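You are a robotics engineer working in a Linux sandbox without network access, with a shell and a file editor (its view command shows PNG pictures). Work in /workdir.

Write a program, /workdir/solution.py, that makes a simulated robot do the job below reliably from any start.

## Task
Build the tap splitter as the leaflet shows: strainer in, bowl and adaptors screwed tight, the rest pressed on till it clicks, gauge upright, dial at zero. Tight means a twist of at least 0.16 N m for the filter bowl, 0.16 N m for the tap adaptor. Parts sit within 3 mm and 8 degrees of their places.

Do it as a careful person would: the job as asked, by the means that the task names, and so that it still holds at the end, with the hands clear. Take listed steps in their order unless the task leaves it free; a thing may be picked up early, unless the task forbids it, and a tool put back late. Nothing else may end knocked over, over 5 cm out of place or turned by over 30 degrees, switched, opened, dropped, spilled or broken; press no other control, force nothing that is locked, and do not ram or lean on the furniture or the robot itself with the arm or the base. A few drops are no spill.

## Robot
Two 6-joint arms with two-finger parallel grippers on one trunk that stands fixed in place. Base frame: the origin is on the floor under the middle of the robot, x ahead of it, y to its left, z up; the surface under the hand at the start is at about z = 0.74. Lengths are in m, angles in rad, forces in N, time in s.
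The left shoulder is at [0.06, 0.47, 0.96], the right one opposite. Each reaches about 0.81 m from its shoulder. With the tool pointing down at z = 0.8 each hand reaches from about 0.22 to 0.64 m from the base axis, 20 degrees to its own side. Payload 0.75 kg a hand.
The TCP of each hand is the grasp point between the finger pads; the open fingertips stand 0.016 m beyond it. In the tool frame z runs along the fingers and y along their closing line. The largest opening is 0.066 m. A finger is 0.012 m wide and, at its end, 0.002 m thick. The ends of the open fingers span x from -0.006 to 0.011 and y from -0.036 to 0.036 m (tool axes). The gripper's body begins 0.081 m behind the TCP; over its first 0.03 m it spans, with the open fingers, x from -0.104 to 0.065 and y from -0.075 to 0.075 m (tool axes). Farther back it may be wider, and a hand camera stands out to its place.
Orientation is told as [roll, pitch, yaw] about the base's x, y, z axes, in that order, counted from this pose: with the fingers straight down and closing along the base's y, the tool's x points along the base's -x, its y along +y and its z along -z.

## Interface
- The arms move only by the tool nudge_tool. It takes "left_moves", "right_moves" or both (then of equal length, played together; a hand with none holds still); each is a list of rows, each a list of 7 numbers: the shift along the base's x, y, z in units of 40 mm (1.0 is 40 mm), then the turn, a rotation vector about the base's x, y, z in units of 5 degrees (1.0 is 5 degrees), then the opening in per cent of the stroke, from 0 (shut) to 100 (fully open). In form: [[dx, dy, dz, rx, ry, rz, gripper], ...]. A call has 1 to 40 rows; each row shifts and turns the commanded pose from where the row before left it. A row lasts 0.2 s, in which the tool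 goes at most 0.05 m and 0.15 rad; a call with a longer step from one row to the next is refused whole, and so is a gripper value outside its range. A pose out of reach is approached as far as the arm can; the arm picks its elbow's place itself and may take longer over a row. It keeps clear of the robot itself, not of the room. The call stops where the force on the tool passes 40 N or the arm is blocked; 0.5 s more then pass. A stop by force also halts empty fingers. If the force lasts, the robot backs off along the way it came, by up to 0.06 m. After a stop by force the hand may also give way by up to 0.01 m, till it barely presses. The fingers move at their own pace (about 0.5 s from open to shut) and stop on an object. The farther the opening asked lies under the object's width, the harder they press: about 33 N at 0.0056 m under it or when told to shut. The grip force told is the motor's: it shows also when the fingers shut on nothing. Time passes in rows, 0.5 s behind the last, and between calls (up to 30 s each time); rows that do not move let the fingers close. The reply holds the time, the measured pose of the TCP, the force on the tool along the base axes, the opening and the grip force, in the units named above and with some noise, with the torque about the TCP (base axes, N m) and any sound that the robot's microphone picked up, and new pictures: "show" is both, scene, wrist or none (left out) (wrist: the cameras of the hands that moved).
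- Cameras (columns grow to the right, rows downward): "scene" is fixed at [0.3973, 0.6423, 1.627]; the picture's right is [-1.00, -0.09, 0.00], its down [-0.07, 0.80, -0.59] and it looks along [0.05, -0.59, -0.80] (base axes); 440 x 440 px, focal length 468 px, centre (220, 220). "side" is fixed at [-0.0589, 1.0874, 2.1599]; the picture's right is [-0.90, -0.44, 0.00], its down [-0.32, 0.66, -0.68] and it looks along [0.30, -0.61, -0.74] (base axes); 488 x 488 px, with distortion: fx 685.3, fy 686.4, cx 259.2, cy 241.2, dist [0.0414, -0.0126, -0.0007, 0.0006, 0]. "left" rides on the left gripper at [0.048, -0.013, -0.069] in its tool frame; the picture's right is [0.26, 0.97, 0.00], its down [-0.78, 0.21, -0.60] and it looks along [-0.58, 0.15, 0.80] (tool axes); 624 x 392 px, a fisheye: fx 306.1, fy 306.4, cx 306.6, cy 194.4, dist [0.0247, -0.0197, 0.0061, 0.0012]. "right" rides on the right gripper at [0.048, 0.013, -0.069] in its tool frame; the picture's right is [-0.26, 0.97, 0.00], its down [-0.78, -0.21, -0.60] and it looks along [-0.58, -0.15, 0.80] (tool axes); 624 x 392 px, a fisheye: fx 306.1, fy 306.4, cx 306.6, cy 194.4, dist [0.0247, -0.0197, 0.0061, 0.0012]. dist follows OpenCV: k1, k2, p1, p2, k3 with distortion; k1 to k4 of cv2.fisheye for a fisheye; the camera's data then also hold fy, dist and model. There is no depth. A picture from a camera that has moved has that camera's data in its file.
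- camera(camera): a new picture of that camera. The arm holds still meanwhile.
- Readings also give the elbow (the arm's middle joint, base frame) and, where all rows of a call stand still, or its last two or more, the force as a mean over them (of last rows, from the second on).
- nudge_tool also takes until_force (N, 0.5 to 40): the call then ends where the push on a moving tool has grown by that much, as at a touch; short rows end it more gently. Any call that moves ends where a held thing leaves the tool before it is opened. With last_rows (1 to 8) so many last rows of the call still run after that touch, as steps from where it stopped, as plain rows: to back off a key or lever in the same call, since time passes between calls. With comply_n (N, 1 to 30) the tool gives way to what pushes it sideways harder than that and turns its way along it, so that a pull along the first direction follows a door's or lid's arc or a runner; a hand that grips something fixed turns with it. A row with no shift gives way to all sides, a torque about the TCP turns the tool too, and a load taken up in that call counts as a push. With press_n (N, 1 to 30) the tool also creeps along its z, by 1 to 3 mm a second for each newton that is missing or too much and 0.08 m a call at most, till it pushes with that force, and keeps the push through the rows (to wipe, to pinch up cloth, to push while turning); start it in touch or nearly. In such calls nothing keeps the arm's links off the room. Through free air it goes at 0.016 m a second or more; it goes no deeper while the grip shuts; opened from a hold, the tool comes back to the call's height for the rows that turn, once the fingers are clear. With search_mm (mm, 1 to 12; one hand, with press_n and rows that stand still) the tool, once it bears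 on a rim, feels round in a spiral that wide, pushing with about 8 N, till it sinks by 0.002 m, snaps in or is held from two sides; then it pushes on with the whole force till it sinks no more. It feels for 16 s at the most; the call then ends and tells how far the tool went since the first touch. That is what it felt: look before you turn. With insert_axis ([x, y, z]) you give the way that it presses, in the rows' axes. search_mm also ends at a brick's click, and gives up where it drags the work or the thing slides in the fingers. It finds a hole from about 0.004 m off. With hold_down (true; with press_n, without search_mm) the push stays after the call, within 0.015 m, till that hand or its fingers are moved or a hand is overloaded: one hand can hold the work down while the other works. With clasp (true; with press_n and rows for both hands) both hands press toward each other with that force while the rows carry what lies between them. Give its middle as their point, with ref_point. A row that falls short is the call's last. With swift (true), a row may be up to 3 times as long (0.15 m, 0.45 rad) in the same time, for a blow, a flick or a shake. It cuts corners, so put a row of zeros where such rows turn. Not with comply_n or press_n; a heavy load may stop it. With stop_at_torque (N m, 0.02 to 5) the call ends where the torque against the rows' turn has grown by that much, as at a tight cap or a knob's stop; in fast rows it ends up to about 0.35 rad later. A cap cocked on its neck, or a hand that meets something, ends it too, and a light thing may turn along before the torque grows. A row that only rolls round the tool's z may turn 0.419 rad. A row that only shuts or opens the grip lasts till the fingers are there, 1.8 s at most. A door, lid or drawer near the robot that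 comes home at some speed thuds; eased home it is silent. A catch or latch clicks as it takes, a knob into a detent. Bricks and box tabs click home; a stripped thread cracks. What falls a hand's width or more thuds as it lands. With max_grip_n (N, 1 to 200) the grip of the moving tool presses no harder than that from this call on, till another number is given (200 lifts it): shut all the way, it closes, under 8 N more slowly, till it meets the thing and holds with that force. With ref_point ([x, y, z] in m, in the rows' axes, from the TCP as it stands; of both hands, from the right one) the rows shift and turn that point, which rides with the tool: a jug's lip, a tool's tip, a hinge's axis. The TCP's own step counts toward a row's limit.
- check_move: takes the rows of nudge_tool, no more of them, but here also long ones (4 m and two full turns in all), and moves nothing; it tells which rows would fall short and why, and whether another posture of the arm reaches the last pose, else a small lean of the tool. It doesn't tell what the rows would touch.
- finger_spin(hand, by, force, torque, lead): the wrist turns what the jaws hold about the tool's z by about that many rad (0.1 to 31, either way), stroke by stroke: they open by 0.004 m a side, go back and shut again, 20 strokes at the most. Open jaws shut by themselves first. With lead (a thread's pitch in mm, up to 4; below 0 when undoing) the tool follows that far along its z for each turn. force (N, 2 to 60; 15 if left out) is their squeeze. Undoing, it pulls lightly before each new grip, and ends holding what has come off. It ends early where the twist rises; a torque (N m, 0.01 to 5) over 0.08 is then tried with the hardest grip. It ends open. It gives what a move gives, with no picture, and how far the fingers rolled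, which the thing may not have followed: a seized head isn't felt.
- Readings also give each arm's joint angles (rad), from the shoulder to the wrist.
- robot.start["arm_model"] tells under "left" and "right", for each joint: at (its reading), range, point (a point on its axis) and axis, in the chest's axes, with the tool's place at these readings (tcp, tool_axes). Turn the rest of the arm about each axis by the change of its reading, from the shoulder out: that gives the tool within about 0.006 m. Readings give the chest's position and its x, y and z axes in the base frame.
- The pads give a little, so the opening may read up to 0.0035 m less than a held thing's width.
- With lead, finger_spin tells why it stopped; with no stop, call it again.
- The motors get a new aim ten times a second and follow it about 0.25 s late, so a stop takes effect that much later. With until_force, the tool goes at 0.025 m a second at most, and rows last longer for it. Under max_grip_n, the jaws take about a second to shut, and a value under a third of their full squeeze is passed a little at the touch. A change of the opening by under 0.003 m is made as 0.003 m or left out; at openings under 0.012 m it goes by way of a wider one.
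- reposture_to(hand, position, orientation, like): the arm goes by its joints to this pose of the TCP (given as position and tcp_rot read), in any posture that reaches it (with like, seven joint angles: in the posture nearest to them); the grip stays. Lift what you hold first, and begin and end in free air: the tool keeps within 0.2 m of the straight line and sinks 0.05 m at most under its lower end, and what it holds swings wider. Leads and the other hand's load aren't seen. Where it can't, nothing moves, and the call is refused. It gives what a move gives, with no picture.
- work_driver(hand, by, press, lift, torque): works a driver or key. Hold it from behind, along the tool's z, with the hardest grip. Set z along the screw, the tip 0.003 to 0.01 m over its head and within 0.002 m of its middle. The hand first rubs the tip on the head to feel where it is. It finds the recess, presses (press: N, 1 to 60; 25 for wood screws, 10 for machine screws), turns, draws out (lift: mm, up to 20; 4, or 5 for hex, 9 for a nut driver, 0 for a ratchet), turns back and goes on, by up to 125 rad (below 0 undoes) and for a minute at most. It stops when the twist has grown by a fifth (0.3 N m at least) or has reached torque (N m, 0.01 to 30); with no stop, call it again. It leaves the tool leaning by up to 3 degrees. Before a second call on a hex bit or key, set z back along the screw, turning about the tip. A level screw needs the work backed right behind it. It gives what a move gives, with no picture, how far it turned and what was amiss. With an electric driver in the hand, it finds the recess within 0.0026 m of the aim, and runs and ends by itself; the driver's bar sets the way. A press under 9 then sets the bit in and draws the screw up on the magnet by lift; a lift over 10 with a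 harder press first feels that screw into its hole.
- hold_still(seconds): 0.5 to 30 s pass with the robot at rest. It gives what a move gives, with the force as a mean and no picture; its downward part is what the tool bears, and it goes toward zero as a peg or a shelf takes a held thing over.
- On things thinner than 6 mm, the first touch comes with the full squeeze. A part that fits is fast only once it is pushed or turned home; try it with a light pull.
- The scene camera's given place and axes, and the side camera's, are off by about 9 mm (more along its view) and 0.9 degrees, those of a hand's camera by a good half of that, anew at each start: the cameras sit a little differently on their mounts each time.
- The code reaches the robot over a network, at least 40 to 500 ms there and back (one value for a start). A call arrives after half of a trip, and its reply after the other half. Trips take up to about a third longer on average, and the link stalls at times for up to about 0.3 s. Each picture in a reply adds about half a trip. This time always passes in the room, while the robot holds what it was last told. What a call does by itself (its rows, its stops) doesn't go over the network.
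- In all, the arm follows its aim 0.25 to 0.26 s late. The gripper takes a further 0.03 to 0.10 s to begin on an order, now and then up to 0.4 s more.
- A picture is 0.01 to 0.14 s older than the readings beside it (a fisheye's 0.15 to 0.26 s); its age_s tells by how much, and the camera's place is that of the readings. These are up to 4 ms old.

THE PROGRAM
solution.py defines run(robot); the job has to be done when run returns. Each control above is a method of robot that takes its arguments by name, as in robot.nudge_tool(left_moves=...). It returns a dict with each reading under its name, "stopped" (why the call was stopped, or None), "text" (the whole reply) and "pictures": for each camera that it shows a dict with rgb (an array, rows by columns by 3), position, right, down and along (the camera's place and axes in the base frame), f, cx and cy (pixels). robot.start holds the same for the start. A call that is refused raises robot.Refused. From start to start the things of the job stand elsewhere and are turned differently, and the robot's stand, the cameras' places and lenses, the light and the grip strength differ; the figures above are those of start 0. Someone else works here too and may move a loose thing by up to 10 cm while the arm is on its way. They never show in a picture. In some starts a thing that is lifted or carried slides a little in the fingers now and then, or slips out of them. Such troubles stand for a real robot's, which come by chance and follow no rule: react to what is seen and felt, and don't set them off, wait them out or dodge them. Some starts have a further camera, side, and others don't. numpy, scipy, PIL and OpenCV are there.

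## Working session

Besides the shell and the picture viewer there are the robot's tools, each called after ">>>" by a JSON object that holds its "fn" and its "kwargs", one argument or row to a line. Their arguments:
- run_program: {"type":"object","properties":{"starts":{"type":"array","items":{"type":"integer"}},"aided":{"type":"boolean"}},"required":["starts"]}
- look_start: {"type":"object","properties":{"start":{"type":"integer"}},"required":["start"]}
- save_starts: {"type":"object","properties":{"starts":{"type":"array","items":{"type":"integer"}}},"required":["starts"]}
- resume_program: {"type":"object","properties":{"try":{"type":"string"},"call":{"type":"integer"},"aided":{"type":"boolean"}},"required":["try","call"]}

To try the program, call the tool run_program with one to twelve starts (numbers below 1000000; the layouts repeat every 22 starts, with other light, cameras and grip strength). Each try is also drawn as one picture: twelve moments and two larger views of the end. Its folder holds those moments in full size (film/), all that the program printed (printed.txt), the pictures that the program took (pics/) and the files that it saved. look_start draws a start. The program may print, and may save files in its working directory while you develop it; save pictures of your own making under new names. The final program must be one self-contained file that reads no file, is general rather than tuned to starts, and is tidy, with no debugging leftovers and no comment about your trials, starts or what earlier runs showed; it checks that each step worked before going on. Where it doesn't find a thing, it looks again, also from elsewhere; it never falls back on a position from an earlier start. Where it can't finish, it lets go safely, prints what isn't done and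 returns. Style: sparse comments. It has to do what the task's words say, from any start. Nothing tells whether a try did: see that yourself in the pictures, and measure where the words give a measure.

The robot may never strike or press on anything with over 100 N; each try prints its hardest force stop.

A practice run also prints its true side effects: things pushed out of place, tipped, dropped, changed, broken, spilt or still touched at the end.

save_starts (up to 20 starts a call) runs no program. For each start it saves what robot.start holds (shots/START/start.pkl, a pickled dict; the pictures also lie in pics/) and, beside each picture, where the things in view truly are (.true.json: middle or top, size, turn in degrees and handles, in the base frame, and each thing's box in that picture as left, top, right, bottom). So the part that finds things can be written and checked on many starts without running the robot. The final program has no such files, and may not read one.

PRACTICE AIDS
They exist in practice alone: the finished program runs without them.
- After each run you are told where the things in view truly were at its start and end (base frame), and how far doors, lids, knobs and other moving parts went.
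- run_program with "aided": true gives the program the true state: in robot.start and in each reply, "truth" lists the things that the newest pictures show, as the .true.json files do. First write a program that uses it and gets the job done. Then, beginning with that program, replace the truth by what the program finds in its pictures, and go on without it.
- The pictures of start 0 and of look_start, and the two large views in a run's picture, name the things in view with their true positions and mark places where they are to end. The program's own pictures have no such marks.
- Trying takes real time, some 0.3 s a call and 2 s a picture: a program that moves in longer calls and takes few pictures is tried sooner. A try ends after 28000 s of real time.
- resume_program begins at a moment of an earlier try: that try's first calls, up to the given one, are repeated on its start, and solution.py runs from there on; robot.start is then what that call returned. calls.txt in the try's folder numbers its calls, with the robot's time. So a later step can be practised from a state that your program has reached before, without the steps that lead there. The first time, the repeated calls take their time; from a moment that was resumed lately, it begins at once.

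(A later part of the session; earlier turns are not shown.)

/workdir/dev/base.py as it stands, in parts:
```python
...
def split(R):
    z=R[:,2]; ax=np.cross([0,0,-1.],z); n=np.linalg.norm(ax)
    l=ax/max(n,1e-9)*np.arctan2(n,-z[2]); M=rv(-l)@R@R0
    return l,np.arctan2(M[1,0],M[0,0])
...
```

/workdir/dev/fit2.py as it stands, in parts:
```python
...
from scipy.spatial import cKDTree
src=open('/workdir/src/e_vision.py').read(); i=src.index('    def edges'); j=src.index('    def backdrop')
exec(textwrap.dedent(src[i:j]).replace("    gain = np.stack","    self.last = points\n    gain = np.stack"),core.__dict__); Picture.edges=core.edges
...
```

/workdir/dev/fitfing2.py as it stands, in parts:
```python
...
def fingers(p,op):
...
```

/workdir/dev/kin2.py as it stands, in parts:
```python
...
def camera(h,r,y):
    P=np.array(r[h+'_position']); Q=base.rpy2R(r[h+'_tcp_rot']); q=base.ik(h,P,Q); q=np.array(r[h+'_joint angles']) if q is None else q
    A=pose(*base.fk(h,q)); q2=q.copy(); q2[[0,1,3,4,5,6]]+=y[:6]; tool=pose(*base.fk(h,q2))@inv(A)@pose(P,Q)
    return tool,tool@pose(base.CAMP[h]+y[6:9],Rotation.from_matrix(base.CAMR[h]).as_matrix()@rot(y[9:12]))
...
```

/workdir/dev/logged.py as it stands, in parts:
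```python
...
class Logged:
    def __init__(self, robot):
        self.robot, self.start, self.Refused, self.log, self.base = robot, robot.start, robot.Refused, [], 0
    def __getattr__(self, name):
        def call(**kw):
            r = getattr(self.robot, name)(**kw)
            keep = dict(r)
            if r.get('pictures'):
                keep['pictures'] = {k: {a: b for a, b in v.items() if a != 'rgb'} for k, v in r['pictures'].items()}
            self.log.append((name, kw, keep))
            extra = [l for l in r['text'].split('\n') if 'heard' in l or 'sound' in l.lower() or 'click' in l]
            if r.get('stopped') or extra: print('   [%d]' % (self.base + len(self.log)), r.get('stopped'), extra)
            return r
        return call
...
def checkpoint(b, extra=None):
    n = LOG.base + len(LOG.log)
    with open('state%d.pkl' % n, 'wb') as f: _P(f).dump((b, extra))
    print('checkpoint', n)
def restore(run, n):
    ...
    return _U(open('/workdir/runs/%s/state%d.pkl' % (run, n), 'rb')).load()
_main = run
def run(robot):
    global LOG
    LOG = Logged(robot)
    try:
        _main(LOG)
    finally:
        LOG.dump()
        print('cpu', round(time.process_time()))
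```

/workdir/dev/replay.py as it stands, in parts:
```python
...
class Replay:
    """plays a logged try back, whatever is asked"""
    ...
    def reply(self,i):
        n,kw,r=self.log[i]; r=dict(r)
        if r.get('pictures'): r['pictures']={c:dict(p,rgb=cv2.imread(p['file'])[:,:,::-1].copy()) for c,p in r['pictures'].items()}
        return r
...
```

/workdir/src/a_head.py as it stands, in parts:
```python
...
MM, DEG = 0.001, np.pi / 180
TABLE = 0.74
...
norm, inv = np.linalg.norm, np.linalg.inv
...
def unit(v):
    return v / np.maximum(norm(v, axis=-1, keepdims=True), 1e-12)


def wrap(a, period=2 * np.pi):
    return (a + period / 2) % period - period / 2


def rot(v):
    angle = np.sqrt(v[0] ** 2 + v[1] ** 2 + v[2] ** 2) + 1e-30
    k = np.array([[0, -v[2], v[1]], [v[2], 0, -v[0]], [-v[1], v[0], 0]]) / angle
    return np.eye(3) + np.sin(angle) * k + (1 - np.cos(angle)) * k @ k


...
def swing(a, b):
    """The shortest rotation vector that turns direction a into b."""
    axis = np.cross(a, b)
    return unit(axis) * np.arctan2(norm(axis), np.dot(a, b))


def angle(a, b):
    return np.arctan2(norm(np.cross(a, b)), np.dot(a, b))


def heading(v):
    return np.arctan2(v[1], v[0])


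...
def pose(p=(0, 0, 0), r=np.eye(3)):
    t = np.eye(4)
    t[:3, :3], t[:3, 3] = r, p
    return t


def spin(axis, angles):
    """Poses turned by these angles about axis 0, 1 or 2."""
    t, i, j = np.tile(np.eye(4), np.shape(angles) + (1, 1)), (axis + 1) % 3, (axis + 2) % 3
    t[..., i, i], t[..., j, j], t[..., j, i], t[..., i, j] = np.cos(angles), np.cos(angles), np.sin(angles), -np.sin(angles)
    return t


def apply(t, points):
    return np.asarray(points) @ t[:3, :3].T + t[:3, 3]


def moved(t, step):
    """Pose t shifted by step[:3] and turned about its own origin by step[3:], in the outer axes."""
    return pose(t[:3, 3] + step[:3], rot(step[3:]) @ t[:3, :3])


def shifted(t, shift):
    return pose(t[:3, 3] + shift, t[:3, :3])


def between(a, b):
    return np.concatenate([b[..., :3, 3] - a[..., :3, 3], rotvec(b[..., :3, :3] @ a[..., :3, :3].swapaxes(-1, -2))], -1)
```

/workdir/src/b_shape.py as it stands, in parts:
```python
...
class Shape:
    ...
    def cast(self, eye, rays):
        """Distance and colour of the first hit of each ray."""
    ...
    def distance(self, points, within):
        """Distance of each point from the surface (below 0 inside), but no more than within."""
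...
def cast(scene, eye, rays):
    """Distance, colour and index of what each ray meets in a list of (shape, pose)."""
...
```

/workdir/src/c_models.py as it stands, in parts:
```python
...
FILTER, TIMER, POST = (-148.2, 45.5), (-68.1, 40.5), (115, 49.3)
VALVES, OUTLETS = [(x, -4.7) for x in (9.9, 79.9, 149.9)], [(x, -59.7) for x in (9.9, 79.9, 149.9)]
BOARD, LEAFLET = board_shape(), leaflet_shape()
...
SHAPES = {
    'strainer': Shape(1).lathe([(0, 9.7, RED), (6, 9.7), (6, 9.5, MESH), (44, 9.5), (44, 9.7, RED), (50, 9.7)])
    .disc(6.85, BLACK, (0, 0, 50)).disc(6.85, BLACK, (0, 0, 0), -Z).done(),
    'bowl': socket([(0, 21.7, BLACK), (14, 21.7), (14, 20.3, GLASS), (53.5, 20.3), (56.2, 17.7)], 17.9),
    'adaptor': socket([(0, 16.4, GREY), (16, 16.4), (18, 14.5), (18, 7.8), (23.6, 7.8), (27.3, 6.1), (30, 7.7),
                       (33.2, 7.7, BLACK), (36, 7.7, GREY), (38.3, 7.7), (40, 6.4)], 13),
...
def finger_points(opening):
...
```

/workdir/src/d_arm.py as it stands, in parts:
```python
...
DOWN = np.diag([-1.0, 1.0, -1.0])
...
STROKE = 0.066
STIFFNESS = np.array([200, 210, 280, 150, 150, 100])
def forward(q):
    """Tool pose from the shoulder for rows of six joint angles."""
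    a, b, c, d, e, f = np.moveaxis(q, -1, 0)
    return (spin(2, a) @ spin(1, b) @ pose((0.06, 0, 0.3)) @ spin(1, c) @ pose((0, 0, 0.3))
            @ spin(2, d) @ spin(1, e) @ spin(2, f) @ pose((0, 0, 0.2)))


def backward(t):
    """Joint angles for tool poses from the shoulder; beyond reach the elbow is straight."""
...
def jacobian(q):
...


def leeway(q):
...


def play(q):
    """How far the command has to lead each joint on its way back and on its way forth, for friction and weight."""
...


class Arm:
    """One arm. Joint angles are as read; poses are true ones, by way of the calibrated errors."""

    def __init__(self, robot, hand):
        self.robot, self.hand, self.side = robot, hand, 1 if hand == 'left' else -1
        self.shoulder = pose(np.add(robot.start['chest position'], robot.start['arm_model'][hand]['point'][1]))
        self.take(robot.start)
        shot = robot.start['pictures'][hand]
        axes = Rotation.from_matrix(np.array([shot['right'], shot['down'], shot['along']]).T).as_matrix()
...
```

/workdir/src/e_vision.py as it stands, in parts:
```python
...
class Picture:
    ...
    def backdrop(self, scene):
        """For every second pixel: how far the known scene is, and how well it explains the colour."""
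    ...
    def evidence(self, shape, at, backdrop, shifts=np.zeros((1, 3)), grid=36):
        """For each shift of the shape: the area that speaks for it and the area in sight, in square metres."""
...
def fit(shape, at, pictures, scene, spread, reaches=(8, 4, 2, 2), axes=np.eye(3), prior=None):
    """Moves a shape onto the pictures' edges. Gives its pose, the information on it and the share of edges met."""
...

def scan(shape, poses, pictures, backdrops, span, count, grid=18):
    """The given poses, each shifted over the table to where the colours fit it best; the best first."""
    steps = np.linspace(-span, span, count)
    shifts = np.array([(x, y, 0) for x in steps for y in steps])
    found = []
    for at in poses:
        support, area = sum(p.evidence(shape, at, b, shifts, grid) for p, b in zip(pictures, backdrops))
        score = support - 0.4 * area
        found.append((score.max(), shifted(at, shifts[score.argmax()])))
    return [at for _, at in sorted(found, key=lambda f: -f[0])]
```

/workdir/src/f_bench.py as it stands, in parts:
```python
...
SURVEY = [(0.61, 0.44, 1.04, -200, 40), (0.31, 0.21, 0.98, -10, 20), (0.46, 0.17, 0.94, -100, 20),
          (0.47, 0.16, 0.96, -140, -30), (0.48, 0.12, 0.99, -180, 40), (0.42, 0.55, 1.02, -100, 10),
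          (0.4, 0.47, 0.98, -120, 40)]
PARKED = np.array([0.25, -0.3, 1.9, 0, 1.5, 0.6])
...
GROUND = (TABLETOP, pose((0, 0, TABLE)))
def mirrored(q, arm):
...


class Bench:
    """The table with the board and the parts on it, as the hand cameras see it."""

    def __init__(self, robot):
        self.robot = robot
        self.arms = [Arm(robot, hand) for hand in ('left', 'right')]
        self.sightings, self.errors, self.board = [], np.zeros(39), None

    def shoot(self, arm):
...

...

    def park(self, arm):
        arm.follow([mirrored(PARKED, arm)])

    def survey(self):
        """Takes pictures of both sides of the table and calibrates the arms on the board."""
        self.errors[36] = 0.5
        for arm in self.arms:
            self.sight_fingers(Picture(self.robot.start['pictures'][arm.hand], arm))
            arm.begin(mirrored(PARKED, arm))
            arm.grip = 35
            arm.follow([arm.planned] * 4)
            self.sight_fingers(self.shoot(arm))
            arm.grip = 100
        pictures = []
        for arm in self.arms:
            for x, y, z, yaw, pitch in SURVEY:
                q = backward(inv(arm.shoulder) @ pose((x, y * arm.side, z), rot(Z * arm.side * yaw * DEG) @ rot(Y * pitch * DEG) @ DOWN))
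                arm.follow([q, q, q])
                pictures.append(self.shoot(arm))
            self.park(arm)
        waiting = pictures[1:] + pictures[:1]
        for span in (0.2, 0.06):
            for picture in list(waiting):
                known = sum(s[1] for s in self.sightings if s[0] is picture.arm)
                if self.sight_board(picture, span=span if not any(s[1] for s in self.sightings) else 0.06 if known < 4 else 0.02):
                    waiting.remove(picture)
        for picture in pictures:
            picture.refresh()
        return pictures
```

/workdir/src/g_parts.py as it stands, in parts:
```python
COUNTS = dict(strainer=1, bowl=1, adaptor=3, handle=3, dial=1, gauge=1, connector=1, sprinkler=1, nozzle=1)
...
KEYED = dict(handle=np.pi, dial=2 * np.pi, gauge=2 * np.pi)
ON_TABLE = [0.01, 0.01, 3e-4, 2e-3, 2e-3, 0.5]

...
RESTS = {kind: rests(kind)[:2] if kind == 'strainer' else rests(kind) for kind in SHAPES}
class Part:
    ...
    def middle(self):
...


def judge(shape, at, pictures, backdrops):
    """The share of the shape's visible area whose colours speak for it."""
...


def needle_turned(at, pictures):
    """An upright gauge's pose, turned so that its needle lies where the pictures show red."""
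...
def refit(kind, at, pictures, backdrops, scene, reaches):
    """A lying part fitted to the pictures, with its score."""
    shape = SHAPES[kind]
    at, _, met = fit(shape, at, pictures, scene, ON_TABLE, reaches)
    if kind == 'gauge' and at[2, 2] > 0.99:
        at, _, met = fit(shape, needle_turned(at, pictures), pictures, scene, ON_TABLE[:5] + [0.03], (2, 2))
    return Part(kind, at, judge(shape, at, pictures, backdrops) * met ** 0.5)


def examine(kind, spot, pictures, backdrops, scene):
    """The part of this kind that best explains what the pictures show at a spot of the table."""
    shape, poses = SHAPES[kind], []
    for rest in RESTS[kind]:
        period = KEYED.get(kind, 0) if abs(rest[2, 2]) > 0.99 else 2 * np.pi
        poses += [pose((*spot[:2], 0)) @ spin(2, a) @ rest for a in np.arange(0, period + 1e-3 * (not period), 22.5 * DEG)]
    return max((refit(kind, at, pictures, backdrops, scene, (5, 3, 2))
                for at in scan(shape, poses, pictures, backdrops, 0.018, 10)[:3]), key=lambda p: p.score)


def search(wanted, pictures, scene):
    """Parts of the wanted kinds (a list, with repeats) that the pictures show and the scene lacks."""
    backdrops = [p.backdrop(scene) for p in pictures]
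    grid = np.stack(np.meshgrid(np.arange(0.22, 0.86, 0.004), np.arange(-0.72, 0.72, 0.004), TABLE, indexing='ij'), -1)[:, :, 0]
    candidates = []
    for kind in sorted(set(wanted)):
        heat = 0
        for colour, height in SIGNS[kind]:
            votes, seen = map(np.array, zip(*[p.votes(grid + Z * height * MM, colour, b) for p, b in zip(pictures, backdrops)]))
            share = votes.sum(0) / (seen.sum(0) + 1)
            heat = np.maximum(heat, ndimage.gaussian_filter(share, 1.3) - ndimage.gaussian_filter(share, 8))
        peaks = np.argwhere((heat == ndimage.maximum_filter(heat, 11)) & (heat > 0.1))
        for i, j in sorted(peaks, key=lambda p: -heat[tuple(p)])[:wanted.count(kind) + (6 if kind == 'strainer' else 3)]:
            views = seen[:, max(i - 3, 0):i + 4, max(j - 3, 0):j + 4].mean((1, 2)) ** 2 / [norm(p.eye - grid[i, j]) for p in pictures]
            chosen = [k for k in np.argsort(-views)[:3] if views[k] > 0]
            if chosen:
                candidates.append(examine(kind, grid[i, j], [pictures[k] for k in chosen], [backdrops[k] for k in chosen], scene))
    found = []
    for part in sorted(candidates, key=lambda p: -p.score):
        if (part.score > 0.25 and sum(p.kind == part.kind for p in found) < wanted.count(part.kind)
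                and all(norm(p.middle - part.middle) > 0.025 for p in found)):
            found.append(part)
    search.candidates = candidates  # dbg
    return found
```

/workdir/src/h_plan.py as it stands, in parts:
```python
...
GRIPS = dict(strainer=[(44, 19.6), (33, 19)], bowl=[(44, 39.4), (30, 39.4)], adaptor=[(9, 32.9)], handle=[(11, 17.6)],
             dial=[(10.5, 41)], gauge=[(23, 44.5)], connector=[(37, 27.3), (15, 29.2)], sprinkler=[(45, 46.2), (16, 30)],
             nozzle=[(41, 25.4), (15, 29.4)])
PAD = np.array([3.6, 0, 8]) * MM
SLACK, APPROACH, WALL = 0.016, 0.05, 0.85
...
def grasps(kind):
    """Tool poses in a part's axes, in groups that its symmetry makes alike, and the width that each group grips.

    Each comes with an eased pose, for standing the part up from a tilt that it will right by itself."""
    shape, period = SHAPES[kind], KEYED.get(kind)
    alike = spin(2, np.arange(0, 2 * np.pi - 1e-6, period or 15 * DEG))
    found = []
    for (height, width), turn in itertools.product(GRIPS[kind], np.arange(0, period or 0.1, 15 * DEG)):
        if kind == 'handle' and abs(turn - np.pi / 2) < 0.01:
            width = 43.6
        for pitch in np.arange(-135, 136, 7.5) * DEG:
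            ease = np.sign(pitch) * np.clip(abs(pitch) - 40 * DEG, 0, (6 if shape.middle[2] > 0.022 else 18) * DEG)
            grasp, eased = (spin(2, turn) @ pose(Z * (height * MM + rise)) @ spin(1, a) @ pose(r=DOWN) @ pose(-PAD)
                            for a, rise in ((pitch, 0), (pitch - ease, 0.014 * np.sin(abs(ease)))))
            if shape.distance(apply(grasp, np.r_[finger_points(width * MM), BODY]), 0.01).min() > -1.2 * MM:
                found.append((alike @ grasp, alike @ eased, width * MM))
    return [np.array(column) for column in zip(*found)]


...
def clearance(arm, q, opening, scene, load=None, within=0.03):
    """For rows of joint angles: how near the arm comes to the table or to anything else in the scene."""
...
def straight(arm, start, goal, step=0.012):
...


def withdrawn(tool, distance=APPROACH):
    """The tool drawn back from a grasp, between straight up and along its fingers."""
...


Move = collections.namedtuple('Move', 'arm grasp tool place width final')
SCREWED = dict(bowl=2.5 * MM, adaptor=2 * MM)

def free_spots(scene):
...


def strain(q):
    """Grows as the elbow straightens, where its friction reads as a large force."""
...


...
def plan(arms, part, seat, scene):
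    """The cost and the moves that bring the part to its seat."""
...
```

```bash
cd /workdir; python3 - <<'E'
s=open('src/d_arm.py').read()
i=s.index('class Arm:')
s=s[:i]+'''class Mishap(Exception):
    """Something went otherwise than planned, so the step has to be taken up anew."""


class Arm:
    """One arm. Joint angles are as read; poses are true ones, by way of the calibrated errors."""

    def __init__(self, robot, hand):
        self.robot, self.hand, self.side = robot, hand, 1 if hand == 'left' else -1
        self.shoulder = pose(np.add(robot.start['chest position'], robot.start['arm_model'][hand]['point'][1]))
        self.grip, self.table_colour, self.clicked = 100, None, False
        self.take(robot.start)
        shot = robot.start['pictures'][hand]
        axes = Rotation.from_matrix(np.array([shot['right'], shot['down'], shot['along']]).T).as_matrix()
        self.stated_mount = pose((0.048, -0.013 * self.side, -0.0697), self.read[:3, :3].T @ axes)
        self.correct(np.zeros(18))
        self.resync()

    def correct(self, errors):
        self.base, self.offsets, self.mount = moved(self.shoulder, errors[:6]), errors[6:12], moved(self.stated_mount, errors[12:])

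    def tool(self, q=None):
        return self.base @ forward((self.joints if q is None else q) + self.offsets)

    def solve(self, tool):
        return backward(inv(self.base) @ tool) - self.offsets

    def take(self, reply):
        self.reply, self.opening = reply, reply[self.hand + '_opening']
        self.wrench = np.r_[reply[self.hand + '_contact_force'], reply[self.hand + '_ft_torque']]
        self.clicked |= any(sound in str(reply.get('heard')) for sound in ('click', 'snap'))
        turn = Rotation.from_euler('xyz', reply[self.hand + '_tcp_rot']).as_matrix()
        self.read = pose(reply[self.hand + '_position'], turn @ DOWN)
        self.joints = backward(inv(self.shoulder) @ self.read)

    def resync(self):
        self.aim, self.planned, self.lead, self.trim, self.unsure = self.read, self.joints, np.zeros(6), np.zeros(6), True

    def begin(self, q):
        """Goes to these joint angles by an absolute command, so that the commanded pose is known from here on."""
        aim = self.shoulder @ forward(q)
        self.take(self.robot.reposture_to(hand=self.hand, position=list(aim[:3, 3]), like=self.reply[self.hand + '_joint angles'],
                                          orientation=list(Rotation.from_matrix(aim[:3, :3] @ DOWN).as_euler('xyz'))))
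        self.resync()
        if not self.reply['stopped']:
            self.aim, self.planned, self.unsure = aim, q, False

    def send(self, aims, **options):
        """Commands a list of joint angles, one row or more for each. Tells whether all rows ran."""
        rows = []
        for aim in self.shoulder @ forward(np.array(aims)):
            step = between(self.aim, aim)
            count = int(max(norm(step[:3]) / 0.045, norm(step[3:]) / 0.14)) + 1
            rows += [[*step[:3] / count / 0.04, *step[3:] / count / (5 * DEG), self.grip]] * count
            self.aim = aim
        for first in range(0, len(rows), 40):
            self.take(self.robot.nudge_tool(**{self.hand + '_moves': rows[first:first + 40]}, **options))
            if self.reply['stopped'] or 'out of reach' in self.reply['text']:
                self.resync()
                return False
        return True

    def follow(self, route, pace=1.0, force=np.zeros(3), **options):
        """Goes through these joint angles, pushing with the force; each joint is led by its friction's play."""
        aims = []
        for goal in route:
            poses = forward(np.linspace(self.planned, goal, 9))
            steps = between(poses[:-1], poses[1:])
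            count = int(8 * max(norm(steps[:, :3], axis=1).max() / 0.04, norm(steps[:, 3:], axis=1).max() / 0.13) / pace) + 1
            for q in np.linspace(self.planned, goal, count + 1)[1:]:
                self.lead = np.clip(self.lead + 4 * (q - self.planned), *play(q))
                self.planned = q
                aims.append(q + self.lead + self.trim + (jacobian(q)[:3].T @ force / STIFFNESS if force.any() else 0))
        return self.send(aims, **options)

    def settle(self, goal, way=-Z, tolerance=1.2 * MM, route=()):
        """Comes to the goal with every joint moving as it will go on along way, till the lag is learnt."""
        q = self.solve(goal)
        signs = np.where(self.solve(shifted(goal, 0.01 * way)) - q > -1e-3, 1, -1)
        signs[1] = 1
        back = signs * np.array([8, 16, 12, 14, 12, 14]) * 1e-3
        for _ in range(5):
            arrived = self.follow([*route, q - back, q - back, q - back / 2, q], 0.7)
            route, miss = (), between(goal, self.tool())
            say('   settle', f6(miss), state(self))  # dbg
            if norm(miss[:3]) > 0.03 or norm(miss[3:]) > 0.15:
                raise Mishap('the arm did not get to its place')
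            if arrived:
                self.trim = self.trim + (q - self.joints) * (0.4 if norm(miss[:3]) < 3 * MM else 0.7)
            along = miss[:3] @ way
            if norm(miss[:3] - along * way) < tolerance and abs(along) < 3 * tolerance and norm(miss[3:]) < tolerance / 0.06:
                break

    def push(self, force):
        """In touch with something: sets the command so that the force reads as this one, straight up, and nothing else."""
        aim = backward(inv(self.shoulder) @ self.aim) + jacobian(self.joints).T @ (self.wrench - np.r_[Z * force, 0, 0, 0]) / STIFFNESS
        arrived = self.send([aim] * 3)
        self.planned = self.joints
        return arrived

    def seek(self, force):
        """Feels round for the hole under the held part and pushes it in."""
        self.take(self.robot.nudge_tool(**{self.hand + '_moves': [[0] * 6 + [self.grip]] * 2}, press_n=force, search_mm=4,
                                        insert_axis=[0, 0, -1]))
        self.resync()
'''
open('src/d_arm.py','w').write(s)

s=open('src/g_parts.py').read()
s=s.replace("ON_TABLE = [0.01, 0.01, 3e-4, 2e-3, 2e-3, 0.5]","ON_TABLE, ON_BOARD = [0.01, 0.01, 6e-4, 2e-3, 2e-3, 0.5], [0.01, 0.01, 0.005, 0.15, 0.15, 0.5]")
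s=s.replace('''    shape = SHAPES[kind]
    at, _, met = fit(shape, at, pictures, scene, ON_TABLE, reaches)
    if kind == 'gauge' and at[2, 2] > 0.99:
        at, _, met = fit(shape, needle_turned(at, pictures), pictures, scene, ON_TABLE[:5] + [0.03], (2, 2))
''','''    shape = SHAPES[kind]
    spread = ON_TABLE if apply(at, shape.corners)[:, 2].min() < TABLE + 0.008 else ON_BOARD
    at, _, met = fit(shape, at, pictures, scene, spread, reaches)
    if kind == 'gauge' and at[2, 2] > 0.99:
        at, _, met = fit(shape, needle_turned(at, pictures), pictures, scene, spread[:5] + [0.03], (2, 2))
''')
s=s.replace("poses += [pose((*spot[:2], 0)) @","poses += [pose(spot - Z * TABLE) @")
s=s.replace('''    grid = np.stack(np.meshgrid(np.arange(0.22, 0.86, 0.004), np.arange(-0.72, 0.72, 0.004), TABLE, indexing='ij'), -1)[:, :, 0]
''','''    grid = np.stack(np.meshgrid(np.arange(0.18, 0.86, 0.004), np.arange(-0.72, 0.72, 0.004), TABLE, indexing='ij'), -1)[:, :, 0]
    sky = np.array([0.5, 0, 100])
    rays = unit(grid.reshape(-1, 3) - sky)
    grid[..., 2] = ndimage.percentile_filter((sky[2] + rays[:, 2] * cast(scene[:2], sky, rays)[0]).reshape(grid.shape[:2]), 30, 9)
''').replace('"""Parts of the wanted kinds (a list, with repeats) that the pictures show and the scene lacks."""','"""Parts of the wanted kinds (with repeats) that the pictures show on the scene\'s first two things, the table and the board."""')
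open('src/g_parts.py','w').write(s)

s=open('src/h_plan.py').read()
i=s.index('GRIPS = '); j=s.index('PAD = ')
s=s[:i]+'''GRIPS = dict(strainer=[(44, 19.4), (33, 19)], bowl=[(44, 42), (30, 42)], adaptor=[(9, 32.8)], handle=[(10.5, 17.8)],
             dial=[(10, 41.8)], gauge=[(22.5, 44.2)], connector=[(37, 27.6), (15, 29.8)], sprinkler=[(45, 46.2), (16, 29.8)],
             nozzle=[(40, 26), (15, 29.8)])
'''+s[j:]
s=s.replace("SCREWED = dict(bowl=2.5 * MM, adaptor=2 * MM)","SCREWED = dict(bowl=2.7 * MM, adaptor=3.1 * MM)")
s=s.replace('''            width = 43.6
''','''            width = 43.6
        elif kind == 'handle' and 0.6 < turn < np.pi - 0.6:
            continue
''')
s+='''

def pinches(kind):
    """Where fingertips can take a part at all: a point, a closing line (None for any across the axis) and a width."""
    if kind == 'handle':
        return [((0, 0, 13), Y, 17.8), ((16, 0, 15), Y, 5.5), ((-16, 0, 15), Y, 5.5), ((0, 0, 15), X, 43.6)]
    more = dict(bowl=[(8, 43.4)], adaptor=[(34, 15.4)], dial=[(13, 41.8)], gauge=[(25, 44.2)], connector=[(7, 29.8), (64, 17)],
                sprinkler=[(7, 29.8)], nozzle=[(7, 29.8), (55, 21)], strainer=[(6, 19.4)])
    return [((0, 0, height), None, width) for height, width in GRIPS[kind] + more[kind]]


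def snatch(arms, part, scene):
    """The cost and the move of the best fingertip grasp on a part that no proper grasp reaches."""
    random, best = np.random.default_rng(0), (np.inf, [])
    for arm, (point, line, width) in itertools.product(arms, pinches(part.kind)):
        turns = Rotation.random(40000, random).as_matrix()
        for spread in (0.08, 0.04, 0):
            tools = pose(apply(part.pose, np.multiply(point, MM))) @ np.tile(np.eye(4), (len(turns), 1, 1))
            tools[:, :3, :3] = turns
            tools = tools @ pose(-PAD - Z * 0.003)
            closing, q = turns[:, :, 1] @ part.pose[:3, :3], arm.solve(tools)
            skew = np.arcsin(np.minimum(abs(closing[:, 2]) if line is None else norm(np.cross(closing, line), axis=1), 1))
            costs = (4 * (skew / 0.5) ** 2 + 3 * turns[:, 2, 1] ** 2 + (1 + turns[:, 2, 2]) ** 2 + np.minimum(strain(q), 6) / 2
                     + 0.01 / np.maximum(leeway(q), 1e-3))
            some = np.flatnonzero((skew < 36 * DEG) & (turns[:, 2, 2] < -0.3) & (leeway(q) > 0.005))[:250]
            opening = min(width * MM + SLACK, STROKE)
            some = [i for i in some if part.shape.distance(apply(inv(part.pose) @ tools[i], finger_points(opening)), 0.01).min() > 1.2 * MM]
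            if not some:
                break
            backs = arm.solve(np.array([withdrawn(tools[i], 0.025) for i in some]))
            gaps = np.minimum(clearance(arm, q[some], opening, scene), clearance(arm, backs, opening, scene))
            costs = costs[some] + 0.008 / np.maximum(gaps, 1e-3) - 1e3 * np.minimum(gaps - 1e-3, 0) + 50 * (leeway(backs) < 0)
            if costs.min() < min(best[0], 17) and gaps[costs.argmin()] > 1.5 * MM:
                best = costs.min(), [Move(arm, inv(part.pose) @ tools[some[costs.argmin()]], None, None, width * MM, False)]
            turns = Rotation.from_rotvec(random.normal(0, spread, (300, 3))).as_matrix() @ np.resize(turns[some][np.argsort(costs)[:8]], (300, 3, 3))
    return best


def lay_down(arm, part, hold, width, scene):
    """A move that puts the held part on a free spot: upright if the grasp allows, else in another rest or as it hangs."""
    shape, now = part.shape, arm.tool() @ hold
    hanging = pose(r=now[:3, :3]) @ pose(-shape.middle)
    hanging = shifted(hanging, Z * (TABLE + 0.004 - apply(hanging, shape.corners)[:, 2].min()))
    lays = [(hanging, 9)]
    for rest in RESTS[part.kind]:
        rolls = [0] if abs(rest[2, 2]) > 0.99 else np.arange(0, 2 * np.pi, np.pi if part.kind == 'handle' else 30 * DEG)
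        lays += [(rest @ spin(2, roll), 2 * angle(rest[:3, 2], Z)) for roll in rolls]
    turns = spin(2, np.arange(0, 360, 20) * DEG)
    places = np.concatenate([pose(spot) @ turns @ lay for lay, _ in lays for spot in free_spots(scene)])
    tools = places @ inv(hold)
    q = arm.solve(tools)
    room = np.minimum(leeway(q), leeway(arm.solve(pose(Z * APPROACH) @ tools)))
    costs = (np.repeat([cost for _, cost in lays], len(places) // len(lays)) + 4 * (1 + tools[:, 2, 2]) ** 2 + strain(q)
             + 0.04 / np.maximum(room, 1e-4) + 4 * norm(places[:, :2, 3] - now[:2, 3], axis=1))
    for lift, some in itertools.product((0, 0.004, 0.012), np.array_split(np.argsort(costs)[:600], 12)):
        q = arm.solve(pose(Z * lift) @ tools[some])
        good = some[(room[some] > 0.02) & (clearance(arm, q, min(width + SLACK, STROKE), scene) > 0.003)]
        if len(good):
            return Move(arm, inv(hold), shifted(tools[good[0]], Z * lift), places[good[0]], width, False)
    raise Mishap('there is no place to put the %s down' % part.kind)
'''
open('src/h_plan.py','w').write(s)
E
cat > src/i_work.py <<'E'


# ---------------------------------------------------------------- handling

Step = collections.namedtuple('Step', 'kind seat rim')
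# Kind, place on the board, and the heights (mm) of its foot when home and when it stands on the rim.
STEPS = [Step(kind, pose(np.r_[place, low] * MM), (high - low) * MM) for kind, place, low, high in (
    [('strainer', FILTER, 50, 63), ('bowl', FILTER, 52, 63)] + [('adaptor', o, 50.5, 63.4) for o in OUTLETS]
    + [('handle', v, 49.5, 59) for v in VALVES] + [('gauge', POST, 56.5, 68.5), ('dial', TIMER, 54.8, 65.9)]
    + [(kind, o, 68.5, 90.5) for kind, o in zip(('connector', 'sprinkler', 'nozzle'), OUTLETS)])]
FIRM, SLID = [6e-4, 1e-3, 5e-4, 0.006, 0.006, 0.03], [0.005, 1e-3, 0.005, 0.04, 0.2, 0.1]
SEEN = 0.2


class Handler(Bench):
    """Finds, picks up and sets down parts. One arm works at a time; hold is the held part's pose in its tool's axes."""

    def __init__(self, robot):
        super().__init__(robot)
        self.leaflet, self.parts, self.arm, self.held, self.hold = None, [], None, None, None
        self.random = np.random.default_rng(0)

    def scene(self, *left_out):
        return ([(BOARD, self.board), (LEAFLET, self.leaflet)]
                + [(p.shape, p.pose) for p in self.parts if p not in left_out and p is not self.held])

    def loose(self, kind):
        return [p for p in self.parts if p.kind == kind and not p.mounted]

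    def take_stock(self):
        pictures = self.survey()
        views, scene = [pictures[i] for i in (0, 4, 7, 11)], [GROUND, (BOARD, self.board)]
        backdrops = [p.backdrop(scene) for p in views]
        poses = [pose((0.68, self.board[1, 3], TABLE), rot(Z * a * DEG)) for a in range(-120, -59, 10)]
        at = scan(LEAFLET, poses, views, backdrops, 0.15, 21, 50)[0]
        at = scan(LEAFLET, [moved(at, np.r_[0, 0, 0, Z * a * DEG]) for a in range(-6, 7, 3)], views, backdrops, 0.02, 9, 60)[0]
        self.leaflet = fit(LEAFLET, at, views, scene, [0.03, 0.03, 1e-4, 1e-4, 1e-4, 0.1], (12, 6, 3))[0]
        self.update(pictures)

    def update(self, pictures):
        """Finds all loose parts anew; one that these pictures miss keeps its last place."""
        before = [p for p in self.parts if not p.mounted]
        self.parts = [p for p in self.parts if p.mounted]
        wanted = list((collections.Counter(COUNTS) - collections.Counter(p.kind for p in self.parts)).elements())
        self.parts += search(wanted, pictures, [GROUND] + self.scene())
        for part in before:
            if len(self.loose(part.kind)) < wanted.count(part.kind) and all(norm(p.middle - part.middle) > 0.03 for p in self.parts):
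                self.parts.append(part)
        say('stock', [(p.kind, p.middle.round(3).tolist(), round(float(p.score), 2)) for p in self.parts if not p.mounted])  # dbg

    def look_round(self):
        """Surveys the table again, from places that differ each time."""
        pictures = []
        for arm in sorted(self.arms, key=lambda a: a is not self.arm):
            self.use(arm)
            arm.grip = 100
            for view in SURVEY + [(0.33, 0.42, 0.98, 0, 0), (0.4, 0.02, 1.0, -90, 0)]:
                views = view + self.random.uniform(-1, 1, (20, 5)) * [0.04, 0.04, 0.02, 50, 15]
                q = np.array([lookout(arm, *v) for v in views])
                q = q[(leeway(q) > 0.1) & (q[:, 2] > 0.8) & (clearance(arm, q, STROKE, self.scene()) > 0.025)]
                if len(q):
                    self.go(arm.tool(q[0]))
                    pictures.append(self.shoot(arm))
        self.update(pictures)

    def use(self, arm):
        """Makes this arm the working one, once the other is out of the way."""
        if self.arm not in (arm, None):
            self.go(self.arm.tool(mirrored(PARKED, self.arm)))
        self.arm = arm

    def check_hold(self):
        if self.held and self.arm.opening < 1.5 * MM:
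            part, self.held = self.held, None
            self.parts.remove(part)
            raise Mishap('the %s left the fingers' % part.kind)

    def go(self, tool):
        arm, load = self.arm, self.held and (self.held.shape, self.hold)
        for pace in (1, 0.5, 0.3):
            arm.trim = np.zeros(6)
            way = route(arm, arm.solve(tool), self.scene(), load)
            arrived = arm.follow(way + way[-1:], pace)
            self.check_hold()
            if arrived and arm.unsure:
                arm.begin(arm.planned + arm.lead)
                arm.planned, arm.lead = way[-1], arm.planned - way[-1]
            if arrived:
                return
        raise Mishap('the way is blocked')

    def glide(self, goal, pace=0.3):
        arm = self.arm
        for _ in range(3):
            way = straight(arm, arm.tool(arm.planned), goal)
            arrived = arm.follow(way + way[-1:], pace)
            self.check_hold()
            if arrived or goal[2, 3] < arm.tool()[2, 3]:
                break

    def clasp(self, opening, **options):
        self.arm.grip = float(np.clip(100 * opening / STROKE, 0, 100))
        for _ in range(2):
            if self.arm.follow([self.arm.planned] * 2, **options):
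                break

    def let_go(self, width):
        self.held = None
        self.clasp(width + SLACK)
        self.glide(withdrawn(self.arm.tool(self.arm.planned)), 0.4)

    def relocate(self, part):
        """Looks at a lying part and fits it anew. Tells whether it lies about as it was thought to."""
        picture, scene = self.shoot(self.arm), [GROUND] + self.scene(part)
        seen = refit(part.kind, part.pose, [picture], [picture.backdrop(scene)], scene, (10, 5, 3, 2))
        say('  relocate', part.kind, f6(between(part.pose, seen.pose)), round(seen.score, 2), true(seen))  # dbg
        if seen.score < 0.45:
            others = [p for p in search([part.kind], [picture], scene) if p.score > seen.score + 0.08]
            seen = (others + [seen])[0]
            say('   search', f6(between(part.pose, seen.pose)), round(seen.score, 2), true(seen))  # dbg
        if seen.score < SEEN:
            self.parts.remove(part)
            return False
        change, part.pose = between(part.pose, seen.pose), seen.pose
        return norm(change[:3]) < 0.008 and norm(change[3:]) < 12 * DEG

    def look_at_hold(self):
        """Finds from a new picture how the part sits in the fingers. Gives the picture."""
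        part, picture, scene = self.held, self.shoot(self.arm), [GROUND] + self.scene()
        backdrops, axes = [picture.backdrop(scene)], picture.tool[:3, :3]

        def fitted(at, spread, reaches, bonus=0.0):
            at, _, met = fit(part.shape, at, [picture], scene, spread, reaches, axes)
            return judge(part.shape, at, [picture], backdrops) * met ** 0.5 + bonus, at

        at = picture.tool @ self.hold
        fits = [fitted(at, FIRM, (8, 4, 2, 2), 0.04), fitted(at, SLID, (16, 8, 4, 2, 2))]
        if max(f[0] for f in fits) < 0.4:
            shifts = np.array([(x, 0, z) for x in range(-12, 13, 3) for z in range(-12, 19, 3)]) * MM @ axes.T
            swung = [picture.tool @ pose(PAD) @ spin(1, b) @ spin(0, a) @ pose(-PAD) @ self.hold
                     for a in np.arange(-1, 2) * 20 * DEG for b in np.arange(-4, 5) * 15 * DEG]
            fits += [fitted(at, SLID, (12, 6, 3, 2), -0.03) for at in sweep(part.shape, swung, shifts, [picture], backdrops, 30)[:4]]
        score, at = max(fits, key=lambda f: f[0])
        centre = pose(apply(inv(self.hold), PAD))  # dbg
        say('  in hand', part.kind, [(f6(between(self.hold @ centre, inv(picture.tool) @ a @ centre)).tolist(), round(float(s), 2)) for s, a in fits[:2]], round(score, 2), true(Part(part.kind, at, 0)))  # dbg
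        if score < SEEN:
            raise Mishap('the %s does not show in the fingers' % part.kind)
        self.hold = inv(picture.tool) @ at
        return picture

    def pick(self, part, move):
        """Looks at the part from near by and takes it, unless it lies otherwise than planned for."""
        self.use(move.arm)
        arm = move.arm
        arm.grip = min(100, 100 * (move.width + SLACK) / STROKE)
        self.go(withdrawn(part.pose @ move.grasp))
        if not self.relocate(part):
            return False
        tool = part.pose @ move.grasp
        near = withdrawn(tool, 0.03)
        arm.settle(near, unit(tool[:3, 3] - near[:3, 3]), 1.5 * MM)
        self.glide(tool)
        if norm(between(tool, arm.tool())[:3]) > 0.007:
            raise Mishap('the fingers met something on the way to the ' + part.kind)
        self.clasp(0, max_grip_n=16 if part.kind == 'strainer' else 200)
        self.held, self.hold = part, inv(arm.tool()) @ part.pose
        self.hold[1, 3] -= apply(self.hold @ move.grasp, PAD)[1]
        say('  grip', f6(between(tool, arm.tool())), arm.opening, round(move.width, 4), arm.reply[arm.hand + '_grip_force'])  # dbg
        self.check_hold()
        self.glide(shifted(tool, Z * APPROACH) if move.tool is not None else withdrawn(tool), 0.5)
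        self.look_at_hold()
        return True

    def feasible(self, tool, width):
        q = self.arm.solve(np.array([tool, withdrawn(tool, 0.02), shifted(tool, Z * 0.035)]))
        return leeway(q).min() > 0 and clearance(self.arm, q, min(width + 0.6 * SLACK, STROKE), self.scene()).min() > 0.5 * MM

    def set_down(self, move=None):
        """Puts the held part on the table, as the move says if it still can, and lets go."""
        arm, part = self.arm, self.held
        width = move.width if move else arm.opening + 0.002
        tool = None if not move or move.tool is None else move.tool @ inv(move.grasp) @ inv(self.hold)
        if tool is None or not self.feasible(tool, width):
            move = lay_down(arm, part, self.hold, width, self.scene())
            tool = move.tool
        self.go(shifted(tool, Z * APPROACH))
        hold = self.hold
        if move.final is False and self.slid(hold):
            raise Mishap('the %s slid in the fingers' % part.kind)
        rise = TABLE - apply(tool @ self.hold, part.shape.corners)[:, 2].min()
        tool = shifted(tool, Z * max(rise, 0.002 - clearance(arm, arm.solve(tool), min(width + SLACK, STROKE), [])[0]))
        arm.settle(shifted(tool, Z * 0.015), tolerance=2.5 * MM)
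        self.glide(shifted(tool, -Z * 0.002), 0.15)
        at = arm.tool() @ self.hold
        say('  set down', f6(between(tool, arm.tool())), round(angle(at[:3, 2], move.place[:3, 2]) / DEG, 1))  # dbg
        part.pose = pose(at[:3, 3], rot(swing(at[:3, 2], move.place[:3, 2])) @ at[:3, :3])
        part.pose[2, 3] = move.place[2, 3]
        self.let_go(width)
        self.relocate(part)

    def slid(self, hold):
        try:
            self.look_at_hold()
        except Mishap:
            return False
        return norm(between(hold, self.hold)[3:]) > 8 * DEG


# ---------------------------------------------------------------- the job

class Builder(Handler):
    def align(self, move, step):
        """Brings the held part just over its seat. Gives the tool's pose for the part being home."""
        arm, part, above = self.arm, self.held, Z * (step.rim + 0.009)
        self.go(shifted(move.tool @ inv(move.grasp) @ inv(self.hold), Z * (step.rim + 0.028)))
        for look in range(4):
            picture = self.look_at_hold()
            scene = [GROUND, (part.shape, picture.tool @ self.hold)] + self.scene()[1:]
            board, _, met = fit(BOARD, self.board, [picture], scene, [0.001] * 3 + [0.003] * 3, (6, 3, 2))
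            say('  board', f6(between(self.board @ step.seat, board @ step.seat)), round(met, 2))  # dbg
            seat = pose((board @ step.seat)[:3, 3], self.board[:3, :3])
            turn = inv(seat) @ picture.tool @ self.hold
            turn, period = heading(turn[:2, 0] + turn[1::-1, 1] * [1, -1]), KEYED.get(part.kind, 1e-6)
            tool = seat @ spin(2, np.round(turn / period) * period) @ inv(self.hold)
            if not self.feasible(tool, move.width):
                raise Mishap('the %s sits too far off in the fingers' % part.kind)
            miss = between(seat, pose((picture.tool @ self.hold)[:3, 3], seat[:3, :3]))
            if look and norm(miss[:2]) < 1.6 * MM and norm(between(tool, picture.tool)[3:]) < 2.5 * DEG:
                break
            arm.settle(shifted(tool, above))
        return tool

    def height(self, tool):
        say('   at', f6(between(tool, self.arm.tool())), state(self.arm), peek(self))  # dbg
        return self.arm.tool()[2, 3] - tool[2, 3]

    def enter(self, move, step):
        """Gets the held part past its seat's rim. Gives the tool's pose for the part being home."""
        arm = self.arm
        for _ in range(3):
            tool = self.align(move, step)
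            self.glide(shifted(tool, Z * max(step.rim - 0.008, 0.002)), 0.15)
            if self.height(tool) > step.rim - 0.004:
                arm.seek(6 if step.kind == 'strainer' else 9)
                self.check_hold()
            if self.height(tool) < step.rim - 0.0018:
                return tool
            self.glide(shifted(tool, Z * (step.rim + 0.02)))
        raise Mishap('the %s does not find its seat' % step.kind)

    def press(self, tool, step):
        """Pushes the held part home. Tells whether it clicked, or for the strainer whether it is down."""
        arm = self.arm
        for force in (6, 8, 8, 9) if step.kind == 'strainer' else (10, 14, 20, 26, 31, 35, 38, 45):
            if arm.clicked or step.kind == 'strainer' and self.height(tool) < 0.0015:
                break
            arm.push(force)
            self.height(tool)  # dbg
        return arm.clicked or step.kind == 'strainer'

    def stroke_plan(self, part):
        """The grasp and the angles of the longest clockwise stroke that the arm can make with the part on its seat."""
        height, width = GRIPS[part.kind][0]
        turns, best = -np.arange(0, 720, 7.5) * DEG, (0, None, None)
        for lean in np.arange(-45, 46, 5) * DEG:
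            grasp = pose(Z * height * MM) @ spin(1, lean) @ pose(r=DOWN) @ pose(-PAD)
            q = self.arm.solve(part.pose @ spin(2, turns) @ grasp)
            good = (leeway(q) > 0.04) & (q[:, 2] > 0.75) & np.r_[True, abs(np.diff(q[:, 5])) < 1]
            if good.any():
                good[good] = clearance(self.arm, q[good], min(width * MM + SLACK, STROKE), self.scene(part)) > 0.004
            for run in ndimage.find_objects(ndimage.label(good)[0]):
                best = max(best, ((len(turns[run]) - 1) * (1 - abs(lean)), grasp, turns[run]), key=lambda b: b[0])
        if not best[0]:
            raise Mishap('there is no room to turn the ' + part.kind)
        return best[1:]

    def twist(self, part, grasp, turns, pace):
        """Turns the held part about its axis, following its thread. Gives how many steps it went and whether it is tight."""
        arm, pitch, done = self.arm, SCREWED[part.kind] / (2 * np.pi), 0
        way = np.array([arm.solve(part.pose @ pose(Z * pitch * (a - turns[0])) @ spin(2, a) @ grasp) for a in turns])
        for _ in range(5):
            arrived = arm.follow(way[min(done + 1, len(way) - 1):], pace, -Z * 3, stop_at_torque=0.4)
            before, done = done, np.argmin(norm(way - arm.joints, axis=1))
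            say('   twist', round((turns[0] - turns[done]) / DEG), f6(between(arm.tool(way[done]), arm.tool())), state(arm), arm.reply['stopped'])  # dbg
            tight = 'torque' in str(arm.reply['stopped']) and done - before < 2 and pace < 0.3
            if tight or arrived:
                break
            pace = 0.2
        part.pose = part.pose @ pose(Z * pitch * (turns[done] - turns[0]))
        return done, tight

    def screw(self, part, step, total=0.0):
        """Tightens a part that has taken its thread, stroke by stroke."""
        arm, width = self.arm, GRIPS[part.kind][0][1] * MM
        grasp, turns = self.stroke_plan(part)
        say('  strokes', round(angle(grasp[:3, 2], -Z) / DEG), round(np.ptp(turns) / DEG))  # dbg
        start = part.pose @ spin(2, turns[0]) @ grasp
        arm.grip = min(100, 100 * (width + SLACK) / STROKE)
        self.go(withdrawn(start))
        way = straight(arm, withdrawn(start), start)
        while total < 4.5 * 2 * np.pi:
            arm.settle(part.pose @ spin(2, turns[0]) @ grasp, route=way, tolerance=2 * MM)
            self.clasp(0, max_grip_n=200)
            if abs(arm.opening - width) > 0.006:
                break
            done, tight = self.twist(part, grasp, turns, 1.0 if total + np.ptp(turns) < 2.7 * 2 * np.pi else 0.45)
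            total += turns[0] - turns[done]
            part.pose[2, 3] = max(part.pose[2, 3], (self.board @ step.seat)[2, 3])
            if tight:
                say('  total', round(total / DEG))  # dbg
                arm.push(0)
                self.let_go(width)
                return True
            self.clasp(width + SLACK)
            way = [arm.solve(part.pose @ spin(2, a) @ grasp) for a in turns[done::-1]]
        self.let_go(width)
        return False

    def start_thread(self, tool):
        """Turns the held part on as far as the present grasp allows. Gives the angle that it went."""
        arm, part, turns = self.arm, self.held, -np.arange(0, 200, 7.5) * DEG
        arm.push(8)
        part.pose = tool @ self.hold
        part.pose[2, 3] += self.height(tool)
        q = arm.solve(part.pose @ spin(2, turns) @ inv(self.hold))
        good = (leeway(q) > 0) & (clearance(arm, q, arm.opening + SLACK, self.scene()) > 0.001) & np.r_[True, abs(np.diff(q[:, 5])) < 1]
        return -turns[self.twist(part, inv(self.hold), turns[:max(2, np.cumprod(good).sum())], 0.7)[0]]

    def inspect(self, part, step):
        """Looks at a part on its seat. Gives how far it is off its home, or None if it is not there."""
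        picture, scene = self.shoot(self.arm), [GROUND] + self.scene(part)
        seen = refit(part.kind, part.pose, [picture], [picture.backdrop(scene)], scene, (12, 6, 3, 2))
        board = fit(BOARD, self.board, [picture], [GROUND, (part.shape, seen.pose)] + scene[2:], [0.001] * 3 + [0.003] * 3, (6, 3, 2))[0]
        off = between(step.seat, inv(board) @ seen.pose)
        off[5] = wrap(off[5], KEYED.get(part.kind, 1e-6))
        say('  inspect', part.kind, f6(off), round(seen.score, 2), true(seen))  # dbg
        return off if seen.score > SEEN and norm(off[:2]) < 0.008 else None

    def install(self, move, step):
        """Mounts the held part and checks it. Tells whether the step is done."""
        arm, part = self.arm, self.held
        arm.clicked = False
        tool = self.enter(move, step)
        if part.kind in SCREWED:
            total = self.start_thread(tool)
            self.let_go(move.width)
            part.mounted = True
            fast = self.screw(part, step, total)
        else:
            fast = self.press(tool, step)
            part.pose = shifted(tool @ self.hold, Z * (0 if fast else self.height(tool)))
            arm.push(0)
            self.let_go(move.width)
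        off = self.inspect(part, step)
        part.mounted = fast and off is not None
        if off is None:
            self.parts.remove(part)
        return part.mounted

    def next_move(self, step):
        """The loose part that is best brought to this step's seat, and its first move."""
        parts = self.loose(step.kind)
        plans = [(*plan(self.arms, part, self.board @ step.seat, self.scene(part)), part) for part in parts]
        if not any(moves for _, moves, _ in plans):
            plans = [(*snatch(self.arms, part, self.scene(part)), part) for part in parts]
        cost, moves, part = min(plans, key=lambda p: p[0], default=(0, [], None))
        say(step.kind, round(cost, 1), [(m.arm.hand, round(angle(m.tool[:3, 2], -Z) / DEG) if m.tool is not None else None, round(apply(m.grasp, PAD)[2] * 1e3)) for m in moves])  # dbg
        return part, moves[0] if moves else None

    def recover(self):
        """Frees the working hand: puts down what it holds, and draws back."""
        for _ in range(3):
            try:
                if self.arm and self.held:
                    self.glide(shifted(self.arm.tool(), Z * 0.03))
                    self.set_down()
                elif self.arm:
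                    self.let_go(max(self.arm.opening - 0.6 * SLACK, 0.01))
                return
            except Mishap as mishap:
                print('Trouble:', mishap)

    def fetch_ahead(self):
        """Brings out the parts that could not be taken when their turn comes, while the board is still bare."""
        fitted, awkward = [], []
        for step in STEPS:
            seat = self.board @ step.seat
            for part in [p for p in self.loose(step.kind) if p not in [f[0] for f in fitted]][:1]:
                scene = self.scene(part, *(f[0] for f in fitted)) + [(f[0].shape, f[1]) for f in fitted]
                if not plan(self.arms, part, seat, scene)[1]:
                    awkward.append((part, seat))
                fitted.append((part, seat))
        for part, seat in awkward:
            for _ in range(3):
                moves = part in self.parts and (plan(self.arms, part, seat, self.scene(part))[1]
                                                or snatch(self.arms, part, self.scene(part))[1])
                say('fetch', part.kind, part.middle, bool(moves))  # dbg
                try:
                    if not moves or self.pick(part, moves[0]) and not self.set_down():
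                        break
                except Mishap as mishap:
                    print('Trouble:', mishap)
                    self.recover()

    def mount(self, step):
        """Tells whether the step could be done."""
        for _ in range(16):
            try:
                part, move = self.next_move(step)
                if not move:
                    self.look_round()
                elif self.pick(part, move):
                    if not move.final:
                        self.set_down(move)
                    elif self.install(move, step):
                        return True
            except Mishap as mishap:
                print('Trouble:', mishap)
                self.recover()
        return False


def run(robot):
    builder, left = Builder(robot), list(STEPS)
    builder.take_stock()
    checkpoint(builder)  # dbg
    builder.fetch_ahead()
    while left and builder.mount(left[0]):
        left.pop(0)
        checkpoint(builder)  # dbg
    builder.use(None)
    print('Not done: ' + ', '.join(step.kind for step in left) if left else 'The tap splitter is built.')
E
python3 - <<'E'
s=open('/workdir/src/e_vision.py').read()
i=s.index('def scan(')
s=s[:i]+'''def sweep(shape, poses, shifts, pictures, backdrops, grid):
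    """The given poses, each with the shift at which the colours fit it best; the best first."""
    found = []
    for at in poses:
        support, area = sum(p.evidence(shape, at, b, shifts, grid) for p, b in zip(pictures, backdrops))
        score = support - 0.4 * area
        found.append((score.max(), shifted(at, shifts[score.argmax()])))
    return [at for _, at in sorted(found, key=lambda f: -f[0])]


def scan(shape, poses, pictures, backdrops, span, count, grid=18):
    steps = np.linspace(-span, span, count)
    return sweep(shape, poses, np.array([(x, y, 0) for x in steps for y in steps]), pictures, backdrops, grid)
'''
open('/workdir/src/e_vision.py','w').write(s)
s=open('/workdir/src/f_bench.py').read()
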